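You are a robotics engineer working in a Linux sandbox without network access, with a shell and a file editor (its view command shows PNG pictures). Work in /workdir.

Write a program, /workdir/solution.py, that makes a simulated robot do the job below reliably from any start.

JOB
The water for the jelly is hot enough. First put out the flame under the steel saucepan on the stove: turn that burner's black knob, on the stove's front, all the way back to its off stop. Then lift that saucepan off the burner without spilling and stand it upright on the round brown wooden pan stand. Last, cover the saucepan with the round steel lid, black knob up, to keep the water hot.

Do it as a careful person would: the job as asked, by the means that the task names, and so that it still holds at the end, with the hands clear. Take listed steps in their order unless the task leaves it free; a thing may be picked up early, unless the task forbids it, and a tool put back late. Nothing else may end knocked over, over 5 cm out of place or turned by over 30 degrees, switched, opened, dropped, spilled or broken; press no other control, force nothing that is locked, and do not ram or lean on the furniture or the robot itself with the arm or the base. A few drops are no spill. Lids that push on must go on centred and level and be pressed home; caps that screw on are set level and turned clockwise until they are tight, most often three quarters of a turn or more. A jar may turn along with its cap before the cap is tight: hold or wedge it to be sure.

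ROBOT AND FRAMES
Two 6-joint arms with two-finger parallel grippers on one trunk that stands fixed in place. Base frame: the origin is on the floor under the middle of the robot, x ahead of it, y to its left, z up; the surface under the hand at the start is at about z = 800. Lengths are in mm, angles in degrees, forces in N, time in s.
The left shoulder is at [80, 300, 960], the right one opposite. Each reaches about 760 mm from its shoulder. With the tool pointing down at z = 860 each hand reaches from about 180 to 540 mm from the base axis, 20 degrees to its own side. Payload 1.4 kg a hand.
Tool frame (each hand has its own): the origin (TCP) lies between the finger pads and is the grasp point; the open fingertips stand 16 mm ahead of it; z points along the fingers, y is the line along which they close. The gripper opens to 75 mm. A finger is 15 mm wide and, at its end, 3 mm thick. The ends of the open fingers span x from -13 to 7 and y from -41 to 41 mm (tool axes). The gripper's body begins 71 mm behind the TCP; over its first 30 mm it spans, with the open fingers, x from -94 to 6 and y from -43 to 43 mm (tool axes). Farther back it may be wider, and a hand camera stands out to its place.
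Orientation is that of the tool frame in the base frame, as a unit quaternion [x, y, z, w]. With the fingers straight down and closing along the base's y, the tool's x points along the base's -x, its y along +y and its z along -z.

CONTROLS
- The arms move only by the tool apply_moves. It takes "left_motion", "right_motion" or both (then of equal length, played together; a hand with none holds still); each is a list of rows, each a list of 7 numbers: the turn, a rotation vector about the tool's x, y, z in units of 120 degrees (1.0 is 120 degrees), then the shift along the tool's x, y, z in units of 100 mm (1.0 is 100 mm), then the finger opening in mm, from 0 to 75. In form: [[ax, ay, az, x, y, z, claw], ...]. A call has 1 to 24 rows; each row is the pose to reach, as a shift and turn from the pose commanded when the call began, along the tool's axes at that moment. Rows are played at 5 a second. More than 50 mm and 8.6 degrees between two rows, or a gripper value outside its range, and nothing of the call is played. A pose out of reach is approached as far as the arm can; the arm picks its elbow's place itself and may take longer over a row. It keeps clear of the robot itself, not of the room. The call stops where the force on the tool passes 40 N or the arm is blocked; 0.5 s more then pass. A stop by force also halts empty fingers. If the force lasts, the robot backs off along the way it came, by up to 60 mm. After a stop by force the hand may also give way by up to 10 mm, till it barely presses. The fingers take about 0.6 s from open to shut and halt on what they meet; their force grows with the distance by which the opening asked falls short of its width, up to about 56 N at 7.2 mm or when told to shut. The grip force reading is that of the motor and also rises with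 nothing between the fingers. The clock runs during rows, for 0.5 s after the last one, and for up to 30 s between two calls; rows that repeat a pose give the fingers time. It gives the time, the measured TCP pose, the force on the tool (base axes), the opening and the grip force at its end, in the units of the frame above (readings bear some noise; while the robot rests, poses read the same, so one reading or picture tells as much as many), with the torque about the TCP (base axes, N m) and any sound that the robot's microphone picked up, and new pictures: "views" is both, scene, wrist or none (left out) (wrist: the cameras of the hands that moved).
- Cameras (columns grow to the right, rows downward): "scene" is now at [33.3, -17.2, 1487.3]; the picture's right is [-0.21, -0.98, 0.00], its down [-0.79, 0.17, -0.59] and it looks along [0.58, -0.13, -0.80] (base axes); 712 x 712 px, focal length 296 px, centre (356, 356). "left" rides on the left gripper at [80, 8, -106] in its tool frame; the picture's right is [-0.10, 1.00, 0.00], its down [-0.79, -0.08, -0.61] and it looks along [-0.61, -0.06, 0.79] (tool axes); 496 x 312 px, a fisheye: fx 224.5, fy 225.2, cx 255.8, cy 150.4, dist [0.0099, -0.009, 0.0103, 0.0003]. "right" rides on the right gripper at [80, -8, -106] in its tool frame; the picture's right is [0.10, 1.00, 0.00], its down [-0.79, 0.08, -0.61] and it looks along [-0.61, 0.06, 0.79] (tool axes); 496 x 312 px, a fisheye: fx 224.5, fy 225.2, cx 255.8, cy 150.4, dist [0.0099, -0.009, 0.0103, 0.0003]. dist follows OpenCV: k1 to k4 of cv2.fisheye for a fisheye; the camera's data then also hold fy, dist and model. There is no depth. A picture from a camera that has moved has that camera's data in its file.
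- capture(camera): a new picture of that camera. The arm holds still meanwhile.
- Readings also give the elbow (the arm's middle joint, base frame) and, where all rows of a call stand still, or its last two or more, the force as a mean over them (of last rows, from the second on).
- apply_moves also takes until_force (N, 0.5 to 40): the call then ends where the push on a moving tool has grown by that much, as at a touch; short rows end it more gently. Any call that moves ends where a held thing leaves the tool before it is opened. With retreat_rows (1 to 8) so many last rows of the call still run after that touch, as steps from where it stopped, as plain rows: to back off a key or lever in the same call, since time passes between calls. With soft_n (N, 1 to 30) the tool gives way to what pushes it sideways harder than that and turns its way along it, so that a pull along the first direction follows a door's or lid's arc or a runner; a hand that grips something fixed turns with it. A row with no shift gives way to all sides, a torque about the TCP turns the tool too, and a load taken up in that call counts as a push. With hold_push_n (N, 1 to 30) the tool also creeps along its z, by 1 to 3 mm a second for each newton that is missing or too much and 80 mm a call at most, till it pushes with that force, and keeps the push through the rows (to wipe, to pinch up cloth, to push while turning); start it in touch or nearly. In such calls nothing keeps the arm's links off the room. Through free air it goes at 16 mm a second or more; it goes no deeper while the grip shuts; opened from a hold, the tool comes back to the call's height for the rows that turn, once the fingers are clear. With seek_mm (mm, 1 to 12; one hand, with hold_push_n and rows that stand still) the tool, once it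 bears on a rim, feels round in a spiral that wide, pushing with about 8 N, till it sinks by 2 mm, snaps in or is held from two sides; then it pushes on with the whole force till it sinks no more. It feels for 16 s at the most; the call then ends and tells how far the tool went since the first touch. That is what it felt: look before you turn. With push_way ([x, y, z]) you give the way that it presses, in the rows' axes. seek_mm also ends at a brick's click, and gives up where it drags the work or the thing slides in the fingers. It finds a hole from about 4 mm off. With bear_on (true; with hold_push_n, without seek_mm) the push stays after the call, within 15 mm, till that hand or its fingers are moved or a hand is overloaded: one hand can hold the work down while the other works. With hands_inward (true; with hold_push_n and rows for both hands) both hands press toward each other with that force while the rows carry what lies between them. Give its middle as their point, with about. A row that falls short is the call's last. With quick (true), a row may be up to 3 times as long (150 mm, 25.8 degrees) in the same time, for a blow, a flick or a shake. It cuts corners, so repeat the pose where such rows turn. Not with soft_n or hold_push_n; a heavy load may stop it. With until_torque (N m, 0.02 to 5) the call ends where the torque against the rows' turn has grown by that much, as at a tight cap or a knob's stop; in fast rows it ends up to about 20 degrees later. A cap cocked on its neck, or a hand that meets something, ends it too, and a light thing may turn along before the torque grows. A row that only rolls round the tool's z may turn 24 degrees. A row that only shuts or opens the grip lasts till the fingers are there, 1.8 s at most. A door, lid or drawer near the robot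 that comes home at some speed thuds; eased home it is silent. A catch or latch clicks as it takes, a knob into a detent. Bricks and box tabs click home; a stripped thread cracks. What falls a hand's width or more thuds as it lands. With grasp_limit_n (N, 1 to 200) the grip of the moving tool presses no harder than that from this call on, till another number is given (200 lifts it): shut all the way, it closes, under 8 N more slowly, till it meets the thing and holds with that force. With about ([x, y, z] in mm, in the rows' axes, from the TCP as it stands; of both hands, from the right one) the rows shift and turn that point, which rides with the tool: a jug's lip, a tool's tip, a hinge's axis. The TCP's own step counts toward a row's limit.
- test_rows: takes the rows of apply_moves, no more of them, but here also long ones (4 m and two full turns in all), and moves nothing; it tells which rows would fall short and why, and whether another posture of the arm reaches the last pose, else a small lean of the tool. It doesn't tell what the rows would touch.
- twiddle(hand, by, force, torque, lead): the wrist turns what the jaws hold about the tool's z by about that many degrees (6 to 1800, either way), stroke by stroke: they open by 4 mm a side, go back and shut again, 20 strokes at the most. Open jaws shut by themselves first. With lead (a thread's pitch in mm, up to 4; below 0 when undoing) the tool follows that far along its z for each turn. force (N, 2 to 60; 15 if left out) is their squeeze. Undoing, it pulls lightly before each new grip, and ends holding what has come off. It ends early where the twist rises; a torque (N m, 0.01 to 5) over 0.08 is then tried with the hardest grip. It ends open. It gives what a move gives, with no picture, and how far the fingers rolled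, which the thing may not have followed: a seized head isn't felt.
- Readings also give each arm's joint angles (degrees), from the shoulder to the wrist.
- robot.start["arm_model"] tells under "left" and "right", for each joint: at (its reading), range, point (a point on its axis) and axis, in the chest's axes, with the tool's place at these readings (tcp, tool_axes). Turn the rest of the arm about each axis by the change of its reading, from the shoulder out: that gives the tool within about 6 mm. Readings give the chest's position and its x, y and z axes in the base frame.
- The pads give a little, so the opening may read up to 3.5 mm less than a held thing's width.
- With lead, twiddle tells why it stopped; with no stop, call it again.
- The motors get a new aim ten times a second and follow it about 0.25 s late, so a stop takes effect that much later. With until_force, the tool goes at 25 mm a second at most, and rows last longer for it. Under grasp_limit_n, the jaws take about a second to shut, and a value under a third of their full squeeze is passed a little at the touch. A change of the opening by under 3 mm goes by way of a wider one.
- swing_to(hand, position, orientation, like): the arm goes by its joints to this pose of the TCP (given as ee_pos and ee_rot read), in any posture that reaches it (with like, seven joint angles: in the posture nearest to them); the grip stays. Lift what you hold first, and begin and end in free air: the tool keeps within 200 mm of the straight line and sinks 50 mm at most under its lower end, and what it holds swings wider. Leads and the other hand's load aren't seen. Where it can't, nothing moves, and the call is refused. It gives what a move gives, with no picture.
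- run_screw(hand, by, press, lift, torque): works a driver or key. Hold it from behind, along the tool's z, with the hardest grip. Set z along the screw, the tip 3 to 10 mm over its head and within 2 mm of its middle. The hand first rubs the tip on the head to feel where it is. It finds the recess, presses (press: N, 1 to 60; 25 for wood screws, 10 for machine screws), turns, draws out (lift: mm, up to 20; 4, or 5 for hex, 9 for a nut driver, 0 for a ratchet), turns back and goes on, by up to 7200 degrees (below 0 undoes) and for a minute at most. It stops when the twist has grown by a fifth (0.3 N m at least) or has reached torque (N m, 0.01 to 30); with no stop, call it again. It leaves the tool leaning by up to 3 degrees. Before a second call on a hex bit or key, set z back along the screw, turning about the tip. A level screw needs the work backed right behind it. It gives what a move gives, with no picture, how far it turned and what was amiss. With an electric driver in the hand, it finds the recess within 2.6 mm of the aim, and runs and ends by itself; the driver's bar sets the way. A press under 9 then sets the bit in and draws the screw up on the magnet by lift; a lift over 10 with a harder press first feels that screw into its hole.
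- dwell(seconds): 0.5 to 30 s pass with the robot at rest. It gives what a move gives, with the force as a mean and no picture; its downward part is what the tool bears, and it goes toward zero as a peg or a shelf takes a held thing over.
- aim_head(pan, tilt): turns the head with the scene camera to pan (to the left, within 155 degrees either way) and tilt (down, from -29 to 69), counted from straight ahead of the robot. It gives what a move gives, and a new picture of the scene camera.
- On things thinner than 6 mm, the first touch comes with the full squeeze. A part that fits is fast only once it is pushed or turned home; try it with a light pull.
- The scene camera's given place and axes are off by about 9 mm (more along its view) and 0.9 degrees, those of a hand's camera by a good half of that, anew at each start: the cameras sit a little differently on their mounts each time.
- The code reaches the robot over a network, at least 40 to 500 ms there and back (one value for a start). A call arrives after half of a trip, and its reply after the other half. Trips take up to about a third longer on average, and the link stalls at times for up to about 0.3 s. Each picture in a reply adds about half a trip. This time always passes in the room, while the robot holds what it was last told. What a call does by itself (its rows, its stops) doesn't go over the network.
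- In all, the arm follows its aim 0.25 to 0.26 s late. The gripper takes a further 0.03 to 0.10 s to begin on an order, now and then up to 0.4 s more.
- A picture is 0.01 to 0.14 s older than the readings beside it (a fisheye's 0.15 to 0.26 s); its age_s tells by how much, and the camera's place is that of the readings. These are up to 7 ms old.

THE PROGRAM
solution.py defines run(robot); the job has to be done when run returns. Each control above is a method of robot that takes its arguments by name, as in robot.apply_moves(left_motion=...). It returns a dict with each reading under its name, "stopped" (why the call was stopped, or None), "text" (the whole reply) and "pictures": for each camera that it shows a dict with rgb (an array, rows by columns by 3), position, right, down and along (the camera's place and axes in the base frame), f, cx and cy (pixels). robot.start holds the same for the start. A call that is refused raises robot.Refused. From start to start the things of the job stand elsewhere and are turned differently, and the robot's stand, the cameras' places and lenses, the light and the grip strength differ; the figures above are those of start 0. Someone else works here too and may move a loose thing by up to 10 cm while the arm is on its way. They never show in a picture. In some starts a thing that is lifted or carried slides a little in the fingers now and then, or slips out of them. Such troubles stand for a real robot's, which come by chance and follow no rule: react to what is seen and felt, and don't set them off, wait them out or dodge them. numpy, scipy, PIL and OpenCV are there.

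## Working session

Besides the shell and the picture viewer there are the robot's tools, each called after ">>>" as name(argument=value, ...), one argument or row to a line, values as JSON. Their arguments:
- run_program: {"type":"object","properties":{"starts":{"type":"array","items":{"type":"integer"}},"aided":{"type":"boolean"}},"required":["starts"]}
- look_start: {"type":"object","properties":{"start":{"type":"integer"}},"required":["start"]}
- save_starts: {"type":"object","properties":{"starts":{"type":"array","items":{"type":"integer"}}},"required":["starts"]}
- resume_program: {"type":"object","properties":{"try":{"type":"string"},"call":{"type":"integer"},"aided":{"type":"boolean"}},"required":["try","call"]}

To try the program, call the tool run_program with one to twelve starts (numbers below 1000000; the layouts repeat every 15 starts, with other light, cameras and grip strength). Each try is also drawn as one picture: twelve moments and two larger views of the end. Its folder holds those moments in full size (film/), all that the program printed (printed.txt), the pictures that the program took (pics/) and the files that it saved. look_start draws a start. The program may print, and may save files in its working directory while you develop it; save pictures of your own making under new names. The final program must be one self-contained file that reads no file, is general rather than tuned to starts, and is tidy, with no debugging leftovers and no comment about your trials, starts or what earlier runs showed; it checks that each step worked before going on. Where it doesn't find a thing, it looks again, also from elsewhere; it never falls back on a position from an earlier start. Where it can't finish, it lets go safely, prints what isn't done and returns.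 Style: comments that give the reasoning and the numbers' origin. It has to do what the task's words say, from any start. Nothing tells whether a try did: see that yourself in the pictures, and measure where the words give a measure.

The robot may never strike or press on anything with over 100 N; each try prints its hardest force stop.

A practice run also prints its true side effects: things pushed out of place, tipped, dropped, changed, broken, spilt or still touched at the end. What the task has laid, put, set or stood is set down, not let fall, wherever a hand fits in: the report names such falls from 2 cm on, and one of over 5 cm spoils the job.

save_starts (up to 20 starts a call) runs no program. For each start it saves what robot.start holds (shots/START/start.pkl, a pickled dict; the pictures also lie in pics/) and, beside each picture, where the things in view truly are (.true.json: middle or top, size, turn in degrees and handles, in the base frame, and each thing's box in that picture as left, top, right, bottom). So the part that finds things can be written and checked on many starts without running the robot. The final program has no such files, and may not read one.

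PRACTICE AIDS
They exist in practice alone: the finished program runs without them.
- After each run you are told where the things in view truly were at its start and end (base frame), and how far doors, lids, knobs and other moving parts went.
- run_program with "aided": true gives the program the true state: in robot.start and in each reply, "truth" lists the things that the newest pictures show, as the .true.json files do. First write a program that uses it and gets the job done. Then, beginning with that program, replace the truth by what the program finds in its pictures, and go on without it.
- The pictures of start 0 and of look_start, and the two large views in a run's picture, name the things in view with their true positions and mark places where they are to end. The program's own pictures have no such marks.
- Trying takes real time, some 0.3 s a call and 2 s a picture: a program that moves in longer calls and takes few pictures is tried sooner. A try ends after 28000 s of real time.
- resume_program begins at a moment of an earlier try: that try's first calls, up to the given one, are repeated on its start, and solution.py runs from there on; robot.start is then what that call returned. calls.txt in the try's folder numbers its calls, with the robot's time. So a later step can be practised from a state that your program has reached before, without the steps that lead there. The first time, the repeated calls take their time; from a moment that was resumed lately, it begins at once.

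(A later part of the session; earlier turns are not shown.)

View /workdir/dev/img/m0.png

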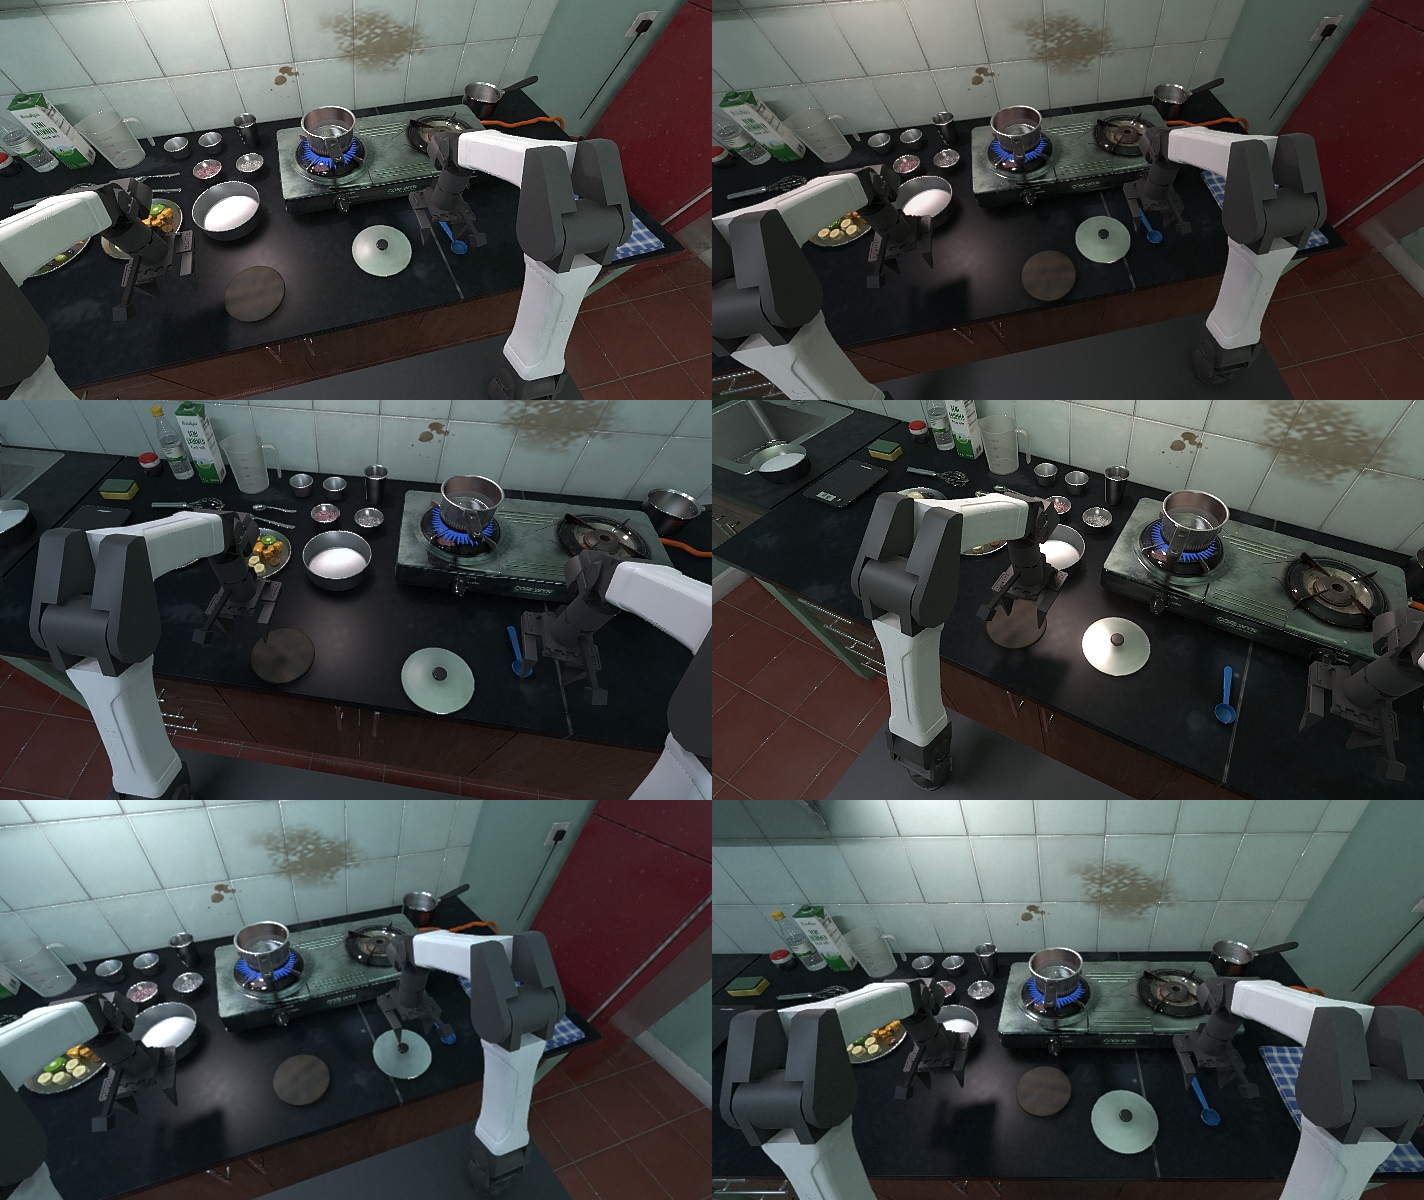

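View /workdir/dev/img/m1.png

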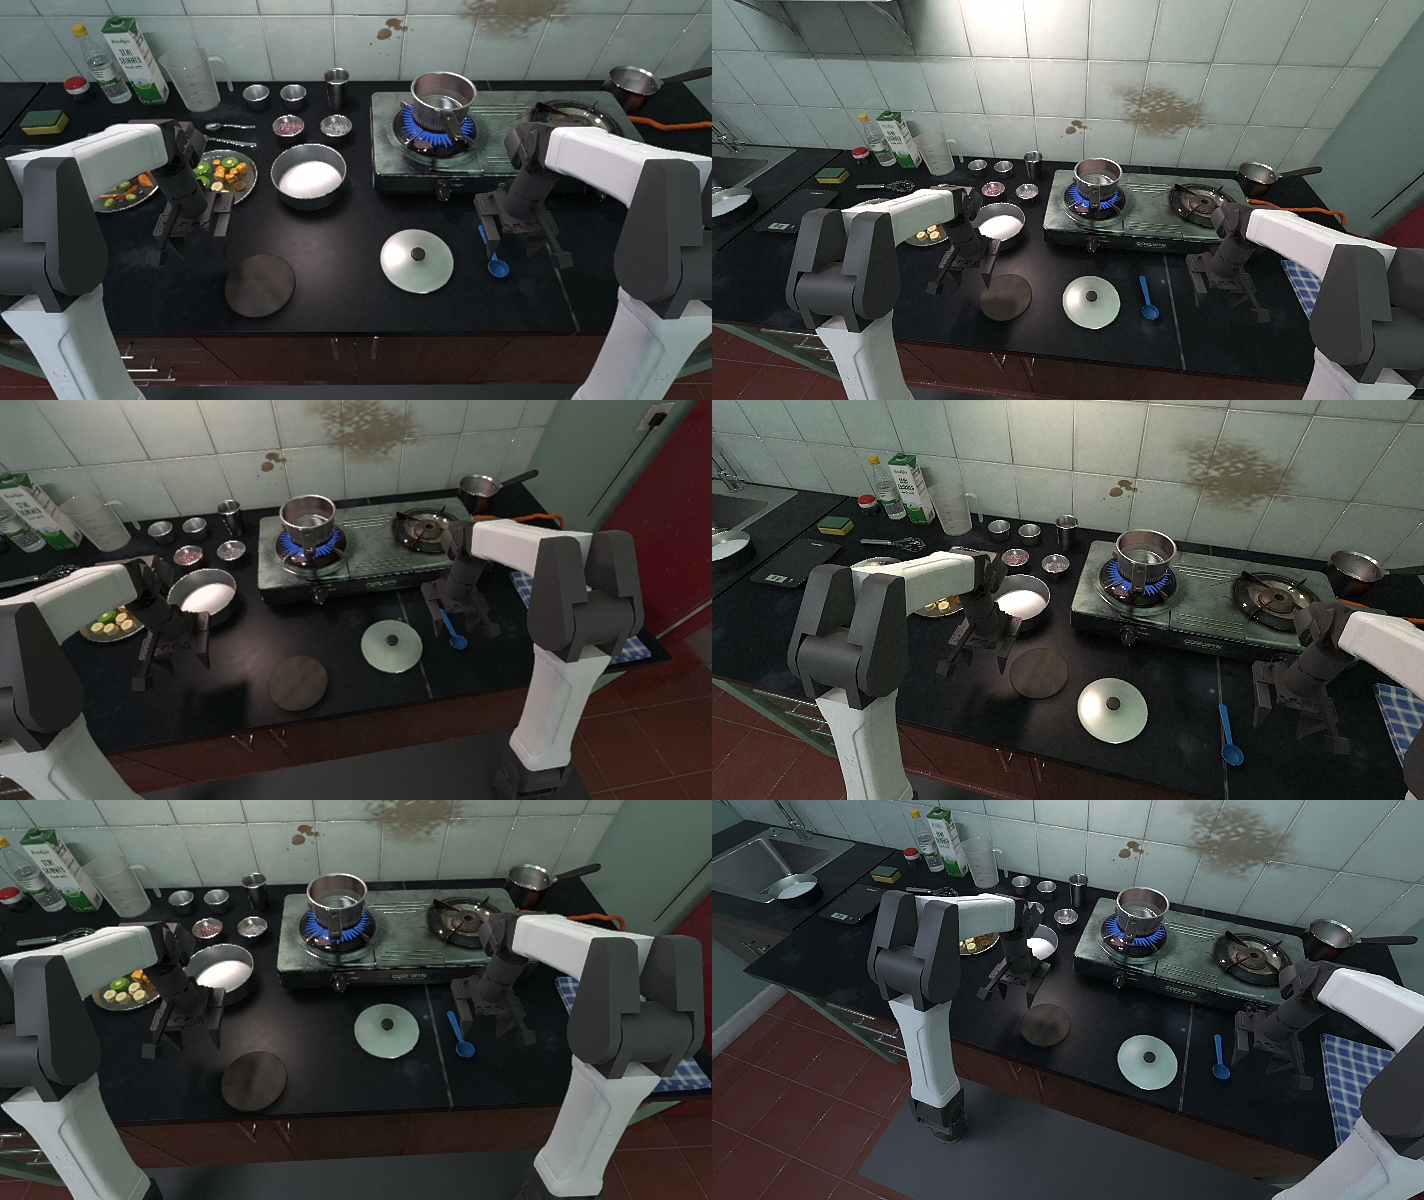

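View /workdir/dev/img/m2.png

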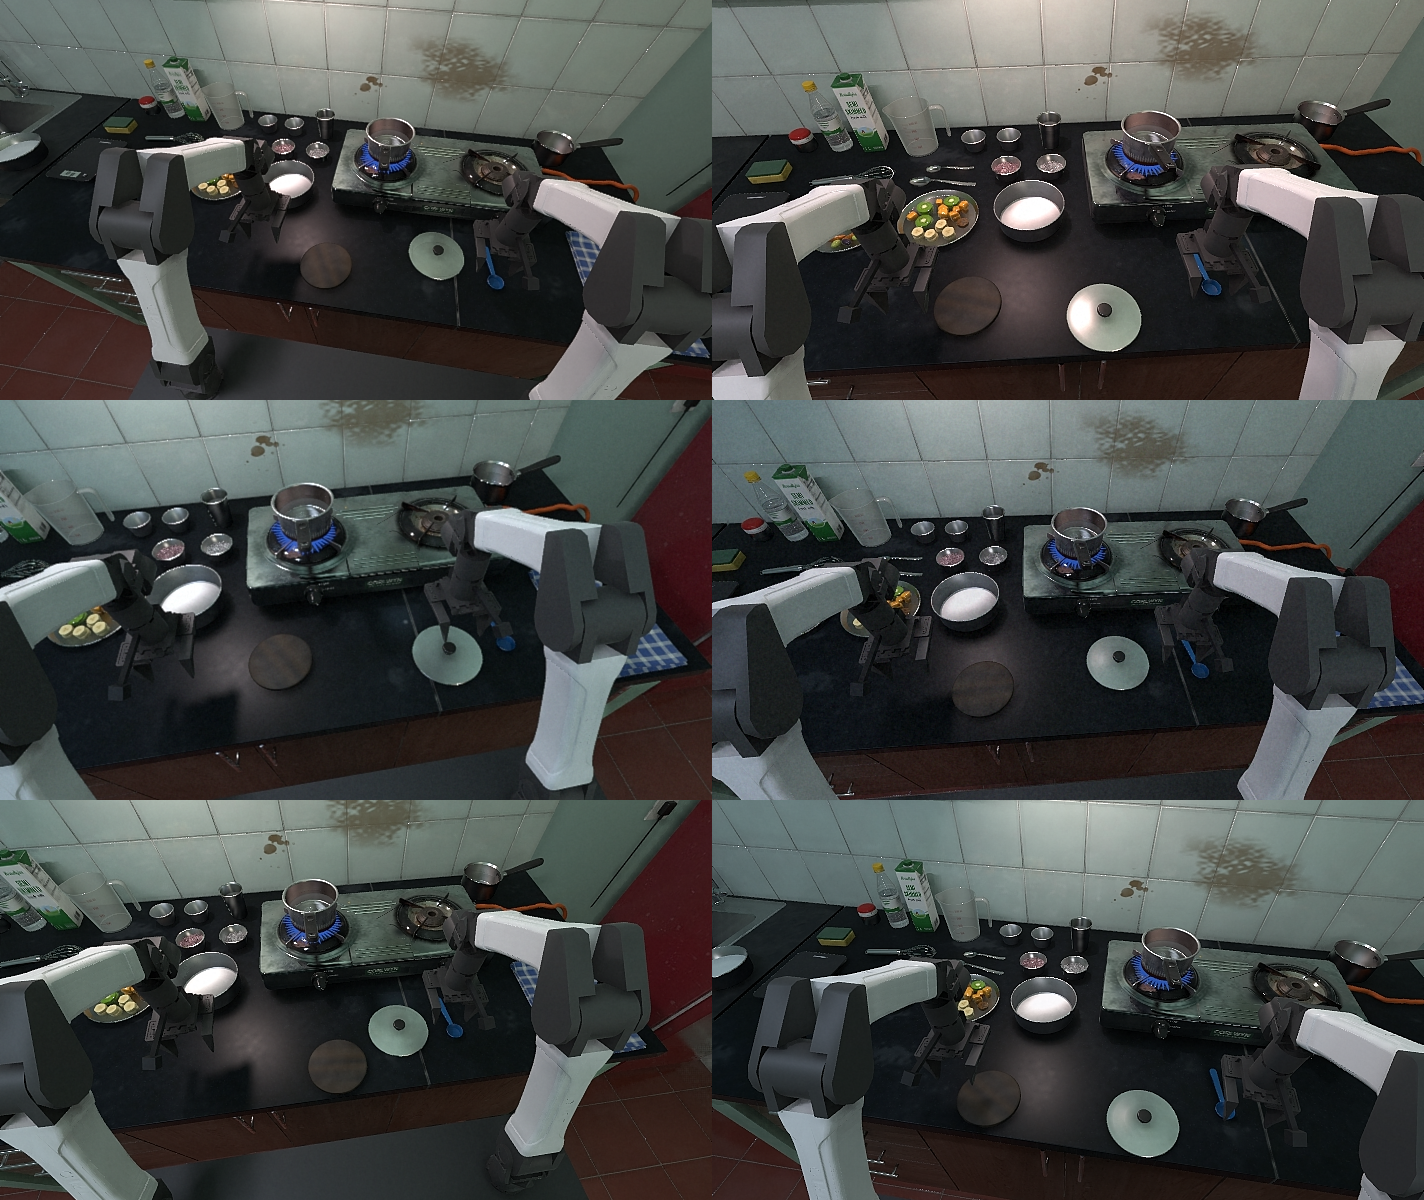

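```bash
cd /workdir; python3 -c "
from PIL import Image
import json
M=Image.new('RGB',(1500,1500))
for i,s in enumerate([3,6,13,2]):
    t=json.load(open(f'shots/{s}/pics/000_scene.true.json'))
    b=[th for th in t['things'] if th['name']=='steel saucepan'][0]['box']
    cx=(b[0]+b[2])//2; y=b[1]-10
    im=Image.open(f'shots/{s}/pics/000_scene.png').crop((cx-75,y,cx+75,y+150)).resize((750,750),Image.BICUBIC).point(lambda v:int(255*(v/255)**0.7))
    M.paste(im,((i%2)*750,(i//2)*750))
M.save('dev/img/z.png')
"
```

```text
(no output)
```

View /workdir/dev/img/z.png

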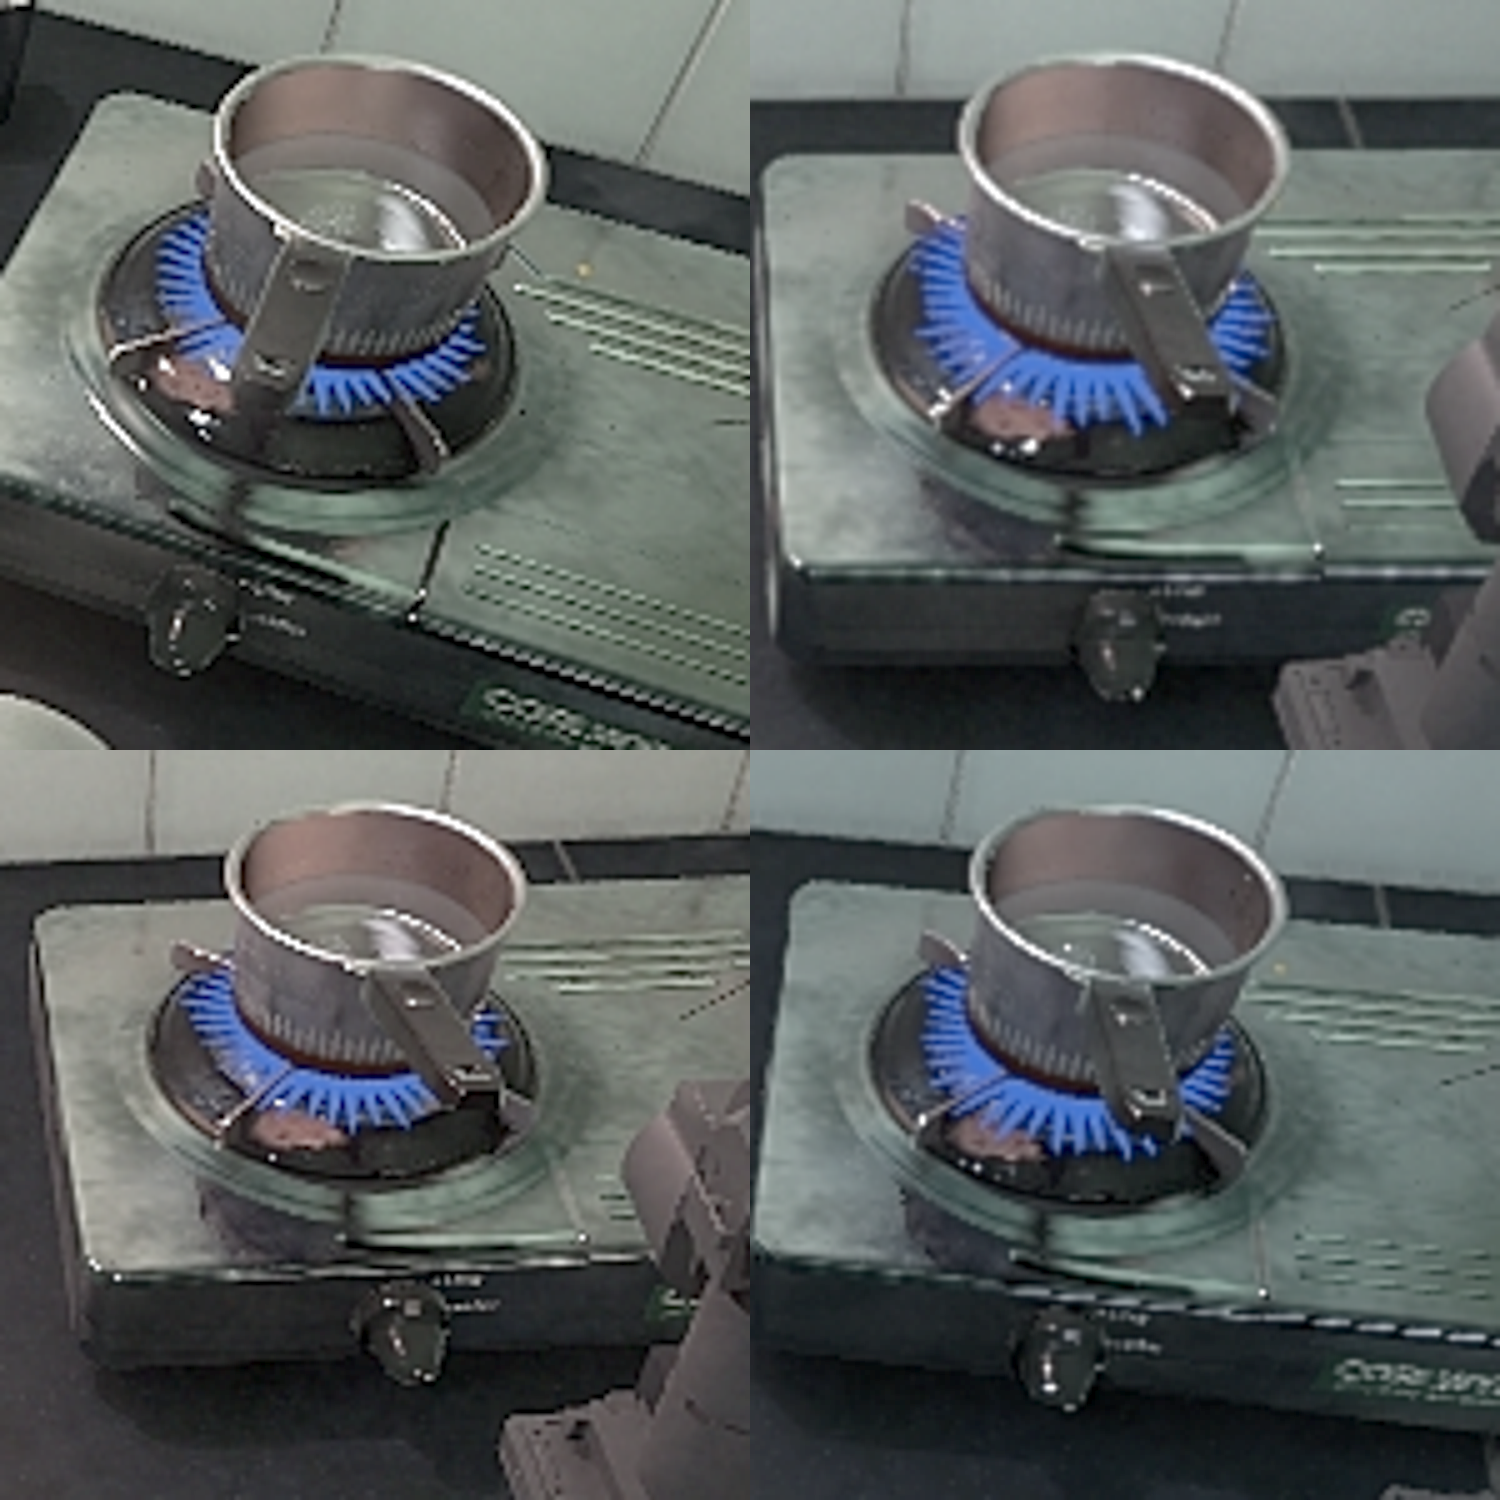

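```bash
mkdir -p /workdir/dev && cd /workdir/dev && cat > lib.py <<'EOF'
import numpy as np, cv2, pickle, json, os
from scipy.spatial.transform import Rotation as Rot
from scipy.optimize import least_squares
np.set_printoptions(precision=1, suppress=True, linewidth=170)

def unit(v):
    v = np.asarray(v, float); return v / np.linalg.norm(v)
def rot(axis, deg):
    return Rot.from_rotvec(unit(axis) * np.radians(deg)).as_matrix()
X, Y, Z = np.eye(3)
DOWN = np.diag([-1., 1., -1.])
def tool(pitch, yaw=0, roll=0):
    """pitch below horizontal, yaw left, roll about tool z"""
    return rot(Z, yaw) @ rot(Y, pitch - 90) @ DOWN @ rot(Z, roll)
def rotvec(R): return np.degrees(Rot.from_matrix(R).as_rotvec())

class Kin:
    def __init__(s, start, side):
        m = start['arm_model'][side]
        idx = [0, 1, 3, 4, 5, 6]
        C = np.array(start['chest axes']).T; c = np.array(start['chest position'])
        s.at = np.array(m['at'])[idx]; s.range = np.array(m['range'])[idx]
        s.pt = np.array(m['point'])[idx] @ C.T + c
        s.ax = np.array(m['axis'])[idx] @ C.T
        s.p0 = C @ m['tcp'] + c; s.R0 = Rot.from_matrix(C @ np.array(m['tool_axes']).T).as_matrix()
    def fk(s, q, full=False):
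        R = np.eye(3); t = np.zeros(3); pts = []; axs = []
        for i in range(6):
            pts.append(R @ s.pt[i] + t); axs.append(R @ s.ax[i])
            Ri = rot(s.ax[i], q[i] - s.at[i])
            t = t + R @ (s.pt[i] - Ri @ s.pt[i]); R = R @ Ri
        if full: return R @ s.p0 + t, R @ s.R0, np.array(pts), np.array(axs)
        return R @ s.p0 + t, R @ s.R0
    def ik(s, p, R, q=None):
        q = np.array(s.at if q is None else q, float)
        for _ in range(60):
            pp, RR, pts, axs = s.fk(q, True)
            e = np.r_[p - pp, 200 * np.radians(rotvec(R @ RR.T))]
            if np.linalg.norm(e) < .05: break
            J = np.r_[np.cross(axs, pp - pts).T, 200 * axs.T]
            d = np.degrees(np.linalg.solve(J.T @ J + 100 * np.eye(6), J.T @ e))
            d *= min(1, 20 / abs(d).max())
            q = np.clip(q + d, s.range[:, 0], s.range[:, 1])
        return q, np.linalg.norm(e)
    def margin(s, q): return min((q - s.range[:, 0]).min(), (s.range[:, 1] - q).min())

def project(cam, P):
    P = np.asarray(P, float) - cam['position']
    x, y, z = P @ cam['right'], P @ cam['down'], P @ cam['along']
    if cam.get('model') == 'fisheye':
        r = np.hypot(x, y) + 1e-9; th = np.arctan2(r, z); k = cam['dist']
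        d = th * (1 + k[0]*th**2 + k[1]*th**4 + k[2]*th**6 + k[3]*th**8) / r
        return np.stack([cam['cx'] + cam['f'] * x * d, cam['cy'] + cam['fy'] * y * d], -1)
    return np.stack([cam['cx'] + cam['f'] * x / z, cam['cy'] + cam['f'] * y / z], -1)
def ray(cam, uv):
    uv = np.asarray(uv, float)
    x = (uv[..., 0] - cam['cx']) / cam['f']; y = (uv[..., 1] - cam['cy']) / cam.get('fy', cam['f'])
    z = np.ones_like(x)
    if cam.get('model') == 'fisheye':
        d = np.hypot(x, y) + 1e-9; th = d.copy(); k = cam['dist']
        for _ in range(8): th = d / (1 + k[0]*th**2 + k[1]*th**4 + k[2]*th**6 + k[3]*th**8)
        x, y, z = x / d * np.sin(th), y / d * np.sin(th), np.cos(th)
    v = x[..., None] * cam['right'] + y[..., None] * cam['down'] + z[..., None] * cam['along']
    return v / np.linalg.norm(v, axis=-1, keepdims=True)

class Bot:
    def __init__(s, robot):
        s.r = robot; s.last = robot.start; s.log = []
        s.kin = {h: Kin(robot.start, h) for h in ('left', 'right')}
        s.gap = {'left': 75, 'right': 75}
        s.truth = {}
        s.take(robot.start)
    def take(s, rep, tag=''):
        s.last = {**s.last, **rep}
        for th in rep.get('truth') or []:
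            if isinstance(th, dict): s.truth[th['name']] = th
        s.log.append((tag, rep))
        return rep
    def pose(s, h): return np.array(s.last[h + '_ee_pos']), Rot.from_quat(s.last[h + '_ee_rot']).as_matrix()
    def q(s, h): return np.array(s.last[h + '_joint angles'])[[0, 1, 3, 4, 5, 6]]
    def say(s, h, tag, tgt=None):
        p, R = s.pose(h); L = s.last
        e = '' if tgt is None else f' err {p - tgt[0]} {rotvec(R @ tgt[1].T)}'
        print(f"{tag} t={L['t']} p={p}{e} F={L[h+'_wrist_force']} M={L[h+'_moment']} gap={L[h+'_finger_gap']} g={L[h+'_gripper_force']} q={s.q(h).round().astype(int)} stop={L['stopped']}")
    def path(s, h, poses, gap=None, step=30, turn=7, tag='', **kw):
        if gap is not None: s.gap[h] = gap
        p0, R0 = s.pose(h); pts = []; pa, Ra = p0, R0
        for p, R in poses:
            p = np.asarray(p, float); rv = rotvec(Ra.T @ R)
            n = max(1, int(np.ceil(max(np.linalg.norm(p - pa) / step, np.linalg.norm(rv) / turn))))
            pts += [(pa + (p - pa) * i / n, Ra @ Rot.from_rotvec(np.radians(rv) * i / n).as_matrix()) for i in range(1, n + 1)]
            pa, Ra = p, R
        for k in range(0, len(pts), 24):
            rows = [[*map(float, rotvec(R0.T @ R) / 120), *map(float, R0.T @ (p - p0) / 100), s.gap[h]] for p, R in pts[k:k + 24]]
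            rep = s.take(s.r.apply_moves(**{h + '_motion': rows}, **kw), tag)
            p0, R0 = pts[k:k + 24][-1]
            if rep['stopped']: break
        s.say(h, tag, (pa, Ra))
        return rep
    def move(s, h, p, R, **kw): return s.path(h, [(p, R)], **kw)
    def grip(s, h, gap, tag='grip', **kw):
        s.gap[h] = gap
        rep = s.take(s.r.apply_moves(**{h + '_motion': [[0] * 6 + [gap]] * 2}, **kw), tag); s.say(h, tag); return rep
    def shot(s, c, tag=''):
        return s.take(s.r.capture(camera=c), tag)['pictures'][c]
    def dump(s, name='log.pkl'): pickle.dump(s.log, open(name, 'wb'))
EOF
cat > t1.py <<'EOF'
from lib import *
st=pickle.load(open('../shots/0/start.pkl','rb'))
K={h:Kin(st,h) for h in ('left','right')}
print(tool(30))
for kn in [(570,-97),(570,53),(520,53),(620,-247),(570,-197)]:
  for h in K:
    for pitch in (30,45):
      out=[]
      for a in (-45,0,45):
        q,e=K[h].ik(np.array([*kn,856.]),rot(X,a)@tool(pitch))
        out.append(f'{q.round().astype(int)} {e:.0f}')
      print(kn,h,pitch,*out)
EOF
python3 t1.py
```

```text
[[-0.5  0.   0.9]
 [ 0.   1.   0. ]
 [-0.9  0.  -0.5]]
(570, -97) left 30 [ 39  52  89 -30 105  55] 0 [ 46  62  56  12 128  27] 0 [ 51  90   7  41 153  -4] 30
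(570, -97) left 45 [ 35  53  80 -13  89  54] 0 [ 43  83   5  55 119  33] 10 [ 50  89   2  65 149  13] 79
(570, -97) right 30 [ 37  49  91 -13 143 -19] 0 [ 28  36 105 -19 114  15] 0 [ 17  38 118 -45  85  47] 0
(570, -97) right 45 [ 36  59  61  31 145   1] 0 [ 26  40  88  10 108  19] 0 [ 13  38 107 -23  71  43] 0
(570, 53) left 30 [ 23  40 114 -43  90  49] 0 [ 32  40  98 -14 118  18] 0 [ 41  54  79  -4 146 -15] 0
(570, 53) left 45 [ 19  40 104 -23  76  46] 0 [ 30  45  79  15 111  22] 0 [ 40  71  38  48 147   7] 0
(570, 53) right 30 [ 49  86  14  39 152  -4] 1 [ 42  54  72   2 126  24] 0 [ 35  48  98 -35 102  54] 0
(570, 53) right 45 [ 47  89   2  66 149  12] 53 [ 40  63  45  35 117  31] 0 [ 30  48  89 -17  86  52] 0
(520, 53) left 30 [ 26  34 127 -50  93  50] 0 [ 36  33 110 -18 121  20] 0 [ 45  48  91  -5 149 -10] 0
(520, 53) left 45 [ 21  33 118 -30  77  47] 0 [ 33  36  94  10 113  25] 0 [ 43  59  60  42 148  13] 0
(520, 53) right 30 [ 52  68  48  28 154   3] 0 [ 46  46  86  -2 129  28] 0 [ 38  42 111 -41 105  55] 0
(520, 53) right 45 [ 51  86   6  74 150  22] 36 [ 43  51  67  26 119  34] 0 [ 34  40 103 -24  89  54] 0
(620, -247) left 30 [ 46  84  25   2 112  58] 31 [ 51  91   2  32 130  28] 94 [ 55  94   2  30 151 -11] 148
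(620, -247) left 45 [43 92  4 23 97 59] 46 [ 49  75  30  28 120  34] 116 [ 54  78  30  30 147   1] 178
(620, -247) right 30 [ 18  45 101 -30 127 -33] 0 [  7  37 105 -22  96   3] 0 [ -4  43 108 -38  65  39] 0
(620, -247) right 45 [ 18  50  81   3 134 -20] 0 [ 6 41 87  8 95  5] 0 [ -6  45  92 -10  55  31] 0
(570, -197) left 30 [ 47  67  59 -13 113  58] 0 [ 52  85  11  33 132  30] 36 [ 56  92   5  37 154  -5] 94
(570, -197) left 45 [43 69 47  4 96 59] 0 [ 49  86   2  53 122  37] 68 [ 55  90   2  62 149  14] 142
(570, -197) right 30 [ 26  41 109 -30 134 -28] 0 [ 15  30 116 -26 103   8] 0 [  3  36 123 -46  72  42] 0
(570, -197) right 45 [ 26  45  89   6 140 -12] 0 [ 14  33 100   3 100  10] 0 [  0  36 110 -20  60  35] 0
```

```bash
cd /workdir/dev && cat > e1.py <<'EOF'

def run(robot):
    b = Bot(robot)
    print(type(robot.start['truth']), str(robot.start['truth'])[:300])
    T = b.truth
    kn = np.array(T['left burner knob']['centre']); hd = np.array(T['steel saucepan']['handles'][0]); lid = np.array(T['saucepan lid']['centre'])
    h = 'right'
    b.move(h, [400, -300, 1000], tool(70), tag='up')
    b.move(h, kn + [-130, 0, 110], tool(45), tag='k1', views='both')
    b.move(h, kn + [-80, 0, 45], tool(30), tag='k2', views='both')
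    b.move(h, kn + [-50, 0, 20], tool(30), tag='k3', views='both')
    # left camera views the right hand and the knob from the side
    b.move('left', [420, 250, 1000], tool(70), tag='lup')
    b.move('left', [500, 100, 930], tool(45, -50), tag='l1', views='both')
    b.move('left', [540, 80, 1020], tool(40, -60), tag='l2', views='both')
    b.move('left', [420, 300, 1000], tool(70), tag='lup')
    b.move(h, kn + [-130, 0, 110], tool(45), tag='k1')
    b.move(h, hd + [-120, 0, 40], tool(45), tag='h1', views='both')
    b.move(h, hd + [-30, 0, 100], tool(70), tag='h2', views='both')
    b.move(h, hd + [-120, 0, 40], tool(45), tag='h1')
    b.move(h, hd + [-120, 0, 0], tool(10, 0, 90), tag='h3', views='both')
    b.move(h, hd + [-120, 0, 40], tool(45), tag='h1')
    b.move(h, lid + [0, 0, 120], tool(90), tag='lid1', views='both')
    b.move(h, lid + [0, 0, 60], tool(90), tag='lid2', views='both')
    b.grip(h, 30, views='wrist')
    b.grip(h, 0, views='both')
    print(b.last['text'])
    b.dump()
EOF
cat lib.py e1.py > ../solution.py
```

```text
(no output)
```

>>> run_program(
  starts=[0],
  aided=true,
)

```text
start 0: the program ran to its end; ended at 40 s after 18 calls; force stops 0; side effects: none; picture: runs/002_start0/film.png
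truly, at the start (base frame, mm): left burner knob middle [579.0, -97.0, 856.0], turned to 90.0 degrees (shut 0.0, open 140.0); steel saucepan middle [697.0, -94.0, 970.0], turned 175.0 degrees; wooden pan stand middle [392.0, 156.0, 807.0], turned 94.0 degrees; saucepan lid middle [444.0, -174.0, 816.0], turned -114.0 degrees; blue measuring spoon middle [444.0, -364.0, 808.0], turned 7.0 degrees; right burner knob middle [579.0, -452.0, 856.0], turned to 0.0 degrees (shut 0.0, open 140.0); banana slice middle [596.0, 418.0, 818.0], turned -41.0 degrees; banana slice middle [592.0, 463.0, 818.0], turned -84.0 degrees; banana slice middle [593.0, 461.0, 809.0], turned -76.0 degrees; spoilt banana slice middle [634.0, 390.0, 809.0], turned 96.0 degrees; round cake mould middle [645.0, 215.0, 829.0], turned -90.0 degrees; banana slice middle [627.0, 443.0, 816.0], turned -34.0 degrees; banana slice middle [623.0, 445.0, 808.0], turned -27.0 degrees; mango cube middle [654.0, 413.0, 825.0], turned -153.0 degrees; banana slice middle [602.0, 497.0, 818.0], turned 30.0 degrees; mango cube middle [658.0, 440.0, 826.0], turned 87.0 degrees
truly, at the end (base frame, mm): left burner knob middle [579.0, -97.0, 856.0], turned to 90.0 degrees (shut 0.0, open 140.0); steel saucepan middle [697.0, -94.0, 970.0], turned 175.0 degrees; wooden pan stand middle [392.0, 156.0, 807.0], turned 94.0 degrees; saucepan lid middle [444.0, -174.0, 816.0], turned -114.0 degrees; blue measuring spoon middle [444.0, -364.0, 808.0], turned 7.0 degrees; banana slice middle [596.0, 418.0, 818.0], turned -41.0 degrees; banana slice middle [596.0, 419.0, 809.0], turned -35.0 degrees; banana slice middle [592.0, 463.0, 818.0], turned -84.0 degrees; spoilt banana slice middle [634.0, 390.0, 809.0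], turned 96.0 degrees; round cake mould middle [645.0, 215.0, 829.0], turned -90.0 degrees; banana slice middle [593.0, 461.0, 809.0], turned -76.0 degrees; banana slice middle [627.0, 443.0, 816.0], turned -34.0 degrees; right burner knob middle [579.0, -452.0, 856.0], turned to 0.0 degrees (shut 0.0, open 140.0); mango cube middle [654.0, 413.0, 825.0], turned -153.0 degrees; banana slice middle [623.0, 445.0, 808.0], turned -27.0 degrees; drip tray middle [758.0, -96.0, 884.0], turned -90.0 degrees
truly, parts that move: left burner knob turns from 0 (shut) to 140 (open) degrees: 90 at the start, 90 to 90 on the way, 90 at the end; right burner knob turns from 0 (shut) to 140 (open) degrees: 0 at the start, 0 to 0 on the way, 0 at the end
, -0.07] gap=75.1 g=0.1 q=[ 0 12 87 61 90 -1] stop=None
k1 t=19.2 p=[450.6 -98.7 956.8] err [ 1.6 -1.7 -9.2] [-1.   0.1 -0. ] F=[0.9, 0.1, -2.3] M=[0.0, -0.08, 0.02] gap=75.1 g=0.1 q=[ 34  12 105  24 114  25] stop=None
h1 t=20.9 p=[ 494.8  -90.7 1055.5] err [-1.2  2.3  9.5] [ 1.  -0.4 -0.1] F=[-7.0, -3.0, -4.3] M=[0.05, -0.11, -0.06] gap=75.1 g=0.1 q=[ 31  20  73  46 111  23] stop=None
h2 t=22.6 p=[ 527.7  -91.6 1060.2] err [-58.3   1.4 -45.8] [ -0.2 -14.8  -0. ] F=[4.5, 3.0, 0.4] M=[-0.05, 0.03, -0.05] gap=75.1 g=0.1 q=[ 27  48  19  81 105  23] stop=None
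h1 t=24.2 p=[ 499.8  -92.5 1058.7] err [ 3.8  0.5 12.7] [ 1.7 -2.2  0.2] F=[1.6, 0.7, 1.1] M=[0.04, 0.01, 0.06] gap=75.1 g=0.0 q=[ 30  18  75  43 110  22] stop=None
h3 t=27.8 p=[ 493.   -95.5 1006.1] err [-3.  -2.5  0.1] [-1.2  0.7  0.3] F=[-0.1, -0.8, 3.5] M=[-0.07, 0.09, 0.04] gap=75.1 g=0.0 q=[ 31   7 138 -43 120  95] stop=None
h1 t=31.8 p=[ 495.4  -93.6 1044. ] err [-0.6 -0.6 -2. ] [ 1.2 -0.2 -0.5] F=[-7.0, -5.2, -4.5] M=[0.07, -0.06, 0.03] gap=75.1 g=0.1 q=[ 30  19  76  44 111  24] stop=None
lid1 t=34.1 p=[ 443.  -174.7  938.2] err [-1.  -0.7  2.2] [-1.1  0.1 -0.2] F=[-7.6, -1.9, -2.6] M=[-0.05, -0.08, -0.06] gap=75.1 g=0.0 q=[17 42 57 82 91 17] stop=None
lid2 t=35.9 p=[ 446.2 -173.7  879.1] err [2.2 0.3 3.1] [-0.2 -0.6  0.2] F=[0.2, 0.9, 1.9] M=[-0.07, 0.02, 0.0] gap=75.1 g=0.0 q=[16 42 70 67 90 16] stop=None
grip t=37.7 p=[ 445.8 -173.4  876.9] F=[0.7, 0.2, 0.8] M=[-0.02, 0.04, 0.02] gap=30.1 g=0.0 q=[16 42 70 67 90 16] stop=None
grip t=39.3 p=[ 445.7 -173.5  876.9] F=[0.0, 0.8, 0.1] M=[-0.05, -0.01, -0.04] gap=0.0 g=41.7 q=[16 42 70 67 90 16] stop=None
t: 39.3
left_ee_pos: [424.8, 300.5, 997.2]
left_ee_rot: [0.006, 0.985, -0.003, 0.172]
left_wrist_force: [3.3, -1.0, 1.1]
left_mean force: [2.93, -0.39, 1.18]
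left_moment: [-0.02, -0.02, -0.03]
left_finger_gap: 75.1
left_gripper_force: 0.0
left_joint angles: [-0.2, 11.7, 0.0, 87.7, 60.9, 89.5, -0.9]
left_elbow: [133.2, 300.1, 1218.9]
right_ee_pos: [445.7, -173.5, 876.9]
right_ee_rot: [-0.005, 1.0, 0.0, 0.003]
right_wrist_force: [0.0, 0.8, 0.1]
right_mean force: [0.1, 0.45, 0.83]
right_moment: [-0.05, -0.01, -0.04]
right_finger_gap: 0.0
right_gripper_force: 41.7
right_joint angles: [16.5, 42.1, 0.0, 70.3, 67.1, 90.1, 16.0]
right_elbow: [248.9, -243.9, 1156.0]
right joints allow a turn about the tool's z of: [100.0, -140.0]
chest position: [-0.0, -0.0, 960.1]
chest axes: [[1.0, 0.0, 0.0], [0.0, 1.0, 0.0], [0.0, 0.0, 1.0]]
head pan, tilt: [-12.3, 53.5]
```

```bash
cd /workdir; ls runs/002_start0 runs/002_start0/pics; head -c 2500 runs/002_start0/printed.txt; cat > dev/mont.py <<'EOF'
import sys
from PIL import Image, ImageDraw
# usage: mont.py out cols scale gamma files...
out,cols,sc,g=sys.argv[1],int(sys.argv[2]),float(sys.argv[3]),float(sys.argv[4]); fs=sys.argv[5:]
ims=[]
for f in fs:
    crop=None
    if '@' in f: f,c=f.split('@'); crop=tuple(map(int,c.split(',')))
    im=Image.open(f).convert('RGB')
    if crop: im=im.crop(crop)
    im=im.resize((int(im.width*sc),int(im.height*sc)),Image.BICUBIC).point(lambda v:int(255*(v/255)**g))
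    ImageDraw.Draw(im).text((3,3),'/'.join(f.split('/')[-3:]),fill=(255,255,0)); ims.append(im)
w=max(i.width for i in ims);h=max(i.height for i in ims)
M=Image.new('RGB',(w*cols,h*((len(ims)+cols-1)//cols)))
for i,im in enumerate(ims): M.paste(im,((i%cols)*w,(i//cols)*h))
M.save(out)
EOF
```

```text
runs/002_start0:
calls.txt
film
film.png
log.pkl
pics
printed.txt
solution.py

runs/002_start0/pics:
000_left.json
000_left.png
000_right.json
000_right.png
000_scene.json
000_scene.png
002_right.json
002_right.png
002_scene.json
002_scene.png
003_right.json
003_right.png
003_scene.json
003_scene.png
004_right.json
004_right.png
004_scene.json
004_scene.png
006_left.json
006_left.png
006_scene.json
006_scene.png
007_left.json
007_left.png
007_scene.json
007_scene.png
011_right.json
011_right.png
011_scene.json
011_scene.png
012_right.json
012_right.png
012_scene.json
012_scene.png
014_right.json
014_right.png
014_scene.json
014_scene.png
016_right.json
016_right.png
016_scene.json
016_scene.png
017_right.json
017_right.png
017_scene.json
017_scene.png
018_right.json
018_right.png
019_right.json
019_right.png
019_scene.json
019_scene.png
<class 'list'> [{'name': 'left burner knob', 'centre': [579.0, -97.0, 856.0], 'handles': [[563.0, -97.0, 856.0]], 'moves': 'turns', 'axis': [-1.0, 0.0, 0.0], 'pivot': [595.0, -97.0, 856.0], 'now': 90.0, 'shut_open': [0.0, 140.0]}, {'name': 'steel saucepan', 'centre': [697.0, -94.0, 970.0], 'size': [286.0, 147.0, 1
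up t=1.5 p=[ 399.5 -300.7  993.8] err [-0.5 -0.7 -6.2] [-0.2  0.9 -0. ] F=[-1.1, -0.3, -3.6] M=[-0.06, -0.05, 0.0] gap=75.1 g=0.1 q=[ 0  7 94 60 90  0] stop=None
k1 t=4.0 p=[448.1 -98.9 974.6] err [-0.9 -1.9  8.6] [ 0.4 -0.4  0. ] F=[-0.5, -1.2, 0.8] M=[-0.06, 0.09, 0.07] gap=75.1 g=0.1 q=[ 34  10 104  26 113  25] stop=None
k2 t=5.8 p=[501.5 -91.7 906.3] err [2.5 5.3 5.3] [ 0.8 -0.9  0.3] F=[1.9, 2.0, 2.4] M=[-0.01, 0.14, 0.0] gap=75.1 g=0.1 q=[ 33  20 118 -15 118  18] stop=None
k3 t=7.4 p=[ 525.8 -101.   872.5] err [-3.2 -4.  -3.5] [-0.7  0.7 -0.4] F=[-5.7, -2.1, 2.0] M=[-0.02, 0.05, -0.08] gap=75.1 g=0.0 q=[ 30  27 115 -18 116  16] stop=None
lup t=9.6 p=[419.  250.5 994.8] err [-1.   0.5 -5.2] [-0.2  0.9 -0.4] F=[-3.7, 1.8, -3.8] M=[-0.04, -0.08, -0.07] gap=75.1 g=0.1 q=[ 8 12 88 61 92  7] stop=None
l1 t=12.0 p=[502.2 102.  938.9] err [2.2 2.  8.9] [ 0.1 -0.7  0.8] F=[-3.9, 1.6, -0.1] M=[0.08, 0.08, 0.08] gap=75.1 g=0.0 q=[ 19  21  98  20  69 -23] stop=None
l2 t=14.1 p=[ 538.5   77.2 1019.2] err [-1.5 -2.8 -0.8] [ 0.2 -0.4 -0.1] F=[-11.2, 2.9, -6.3] M=[0.01, -0.05, 0.08] gap=75.1 g=0.1 q=[ 18  29  69  40  59 -30] stop=None
lup t=17.3 p=[425.9 300.1 997.2] err [ 5.9  0.1 -2.8] [-0.2  0.1 -0.8] F=[7.7, -1.7, 3.0] M=[-0.04, 0.0, -0.07] gap=75.1 g=0.1 q=[ 0 12 87 61 90 -1] stop=None
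k1 t=19.2 p=[450.6 -98.7 956.8] err [ 1.6 -1.7 -9.2] [-1.   0.1 -0. ] F=[0.9, 0.1, -2.3] M=[0.0, -0.08, 0.02] gap=75.1 g=0.1 q=[ 34  12 105  24 114  25] stop=None
h1 t=20.9 p=[ 494.8  -90.7 1055.5] err [-1.2  2.3  9.5] [ 1.  -0.4 -0.1] F=[-7.0, -3.0, -4.3] M=[0.05, -0.11, -0.06] gap=75.1 g=0.1 q=[ 31  20  73  46 111  23] stop=None
h2 t=22.6 p=[ 527.7  -91.6 1060.2] err [-58.3   1.4 -45.8] [ -0.2 -14.8  -0. ] F=[4.5, 3.0, 0.4] M=[-0.05, 0.03, -0.05] gap=75.1 g=0.1 q=[ 27  48  19  81 105  23] stop=None
h1 t=24.2 p=[ 499.8  -92.5 1058.7] err [ 3.8  0.5 12.7] [ 1.7 -2.2  0.2] F=[1.6, 0.7, 1.1] M=[0.04, 0.01, 0.06] gap=75.1 g=0.0 q=[ 30  18  75  43 110  22] stop=None
h3 t=27.8 p=[ 493.   -95.5 1006.1] err [-3.  -2.5  0.1] [-1.2  0.7  0.3] F=[-0.1, -0.8, 3.5] M=[-0.07, 0.09, 0.04] gap=75.1 g=0.0 q=[ 31   7 138 -43 120  95] stop=None
h1 t=31.8 p=[ 495.4  -93.6 1044. ] err [-0.
```

```bash
cd /workdir/runs/002_start0/pics; python3 ../../../dev/mont.py /workdir/dev/img/a.png 2 1.7 0.6 002_right.png 003_right.png 004_right.png 006_left.png 007_left.png 011_right.png;  python3 ../../../dev/mont.py /workdir/dev/img/b.png 2 1.7 0.6 012_right.png 014_right.png 016_right.png 017_right.png 018_right.png 019_right.png
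```

```text
(no output)
```

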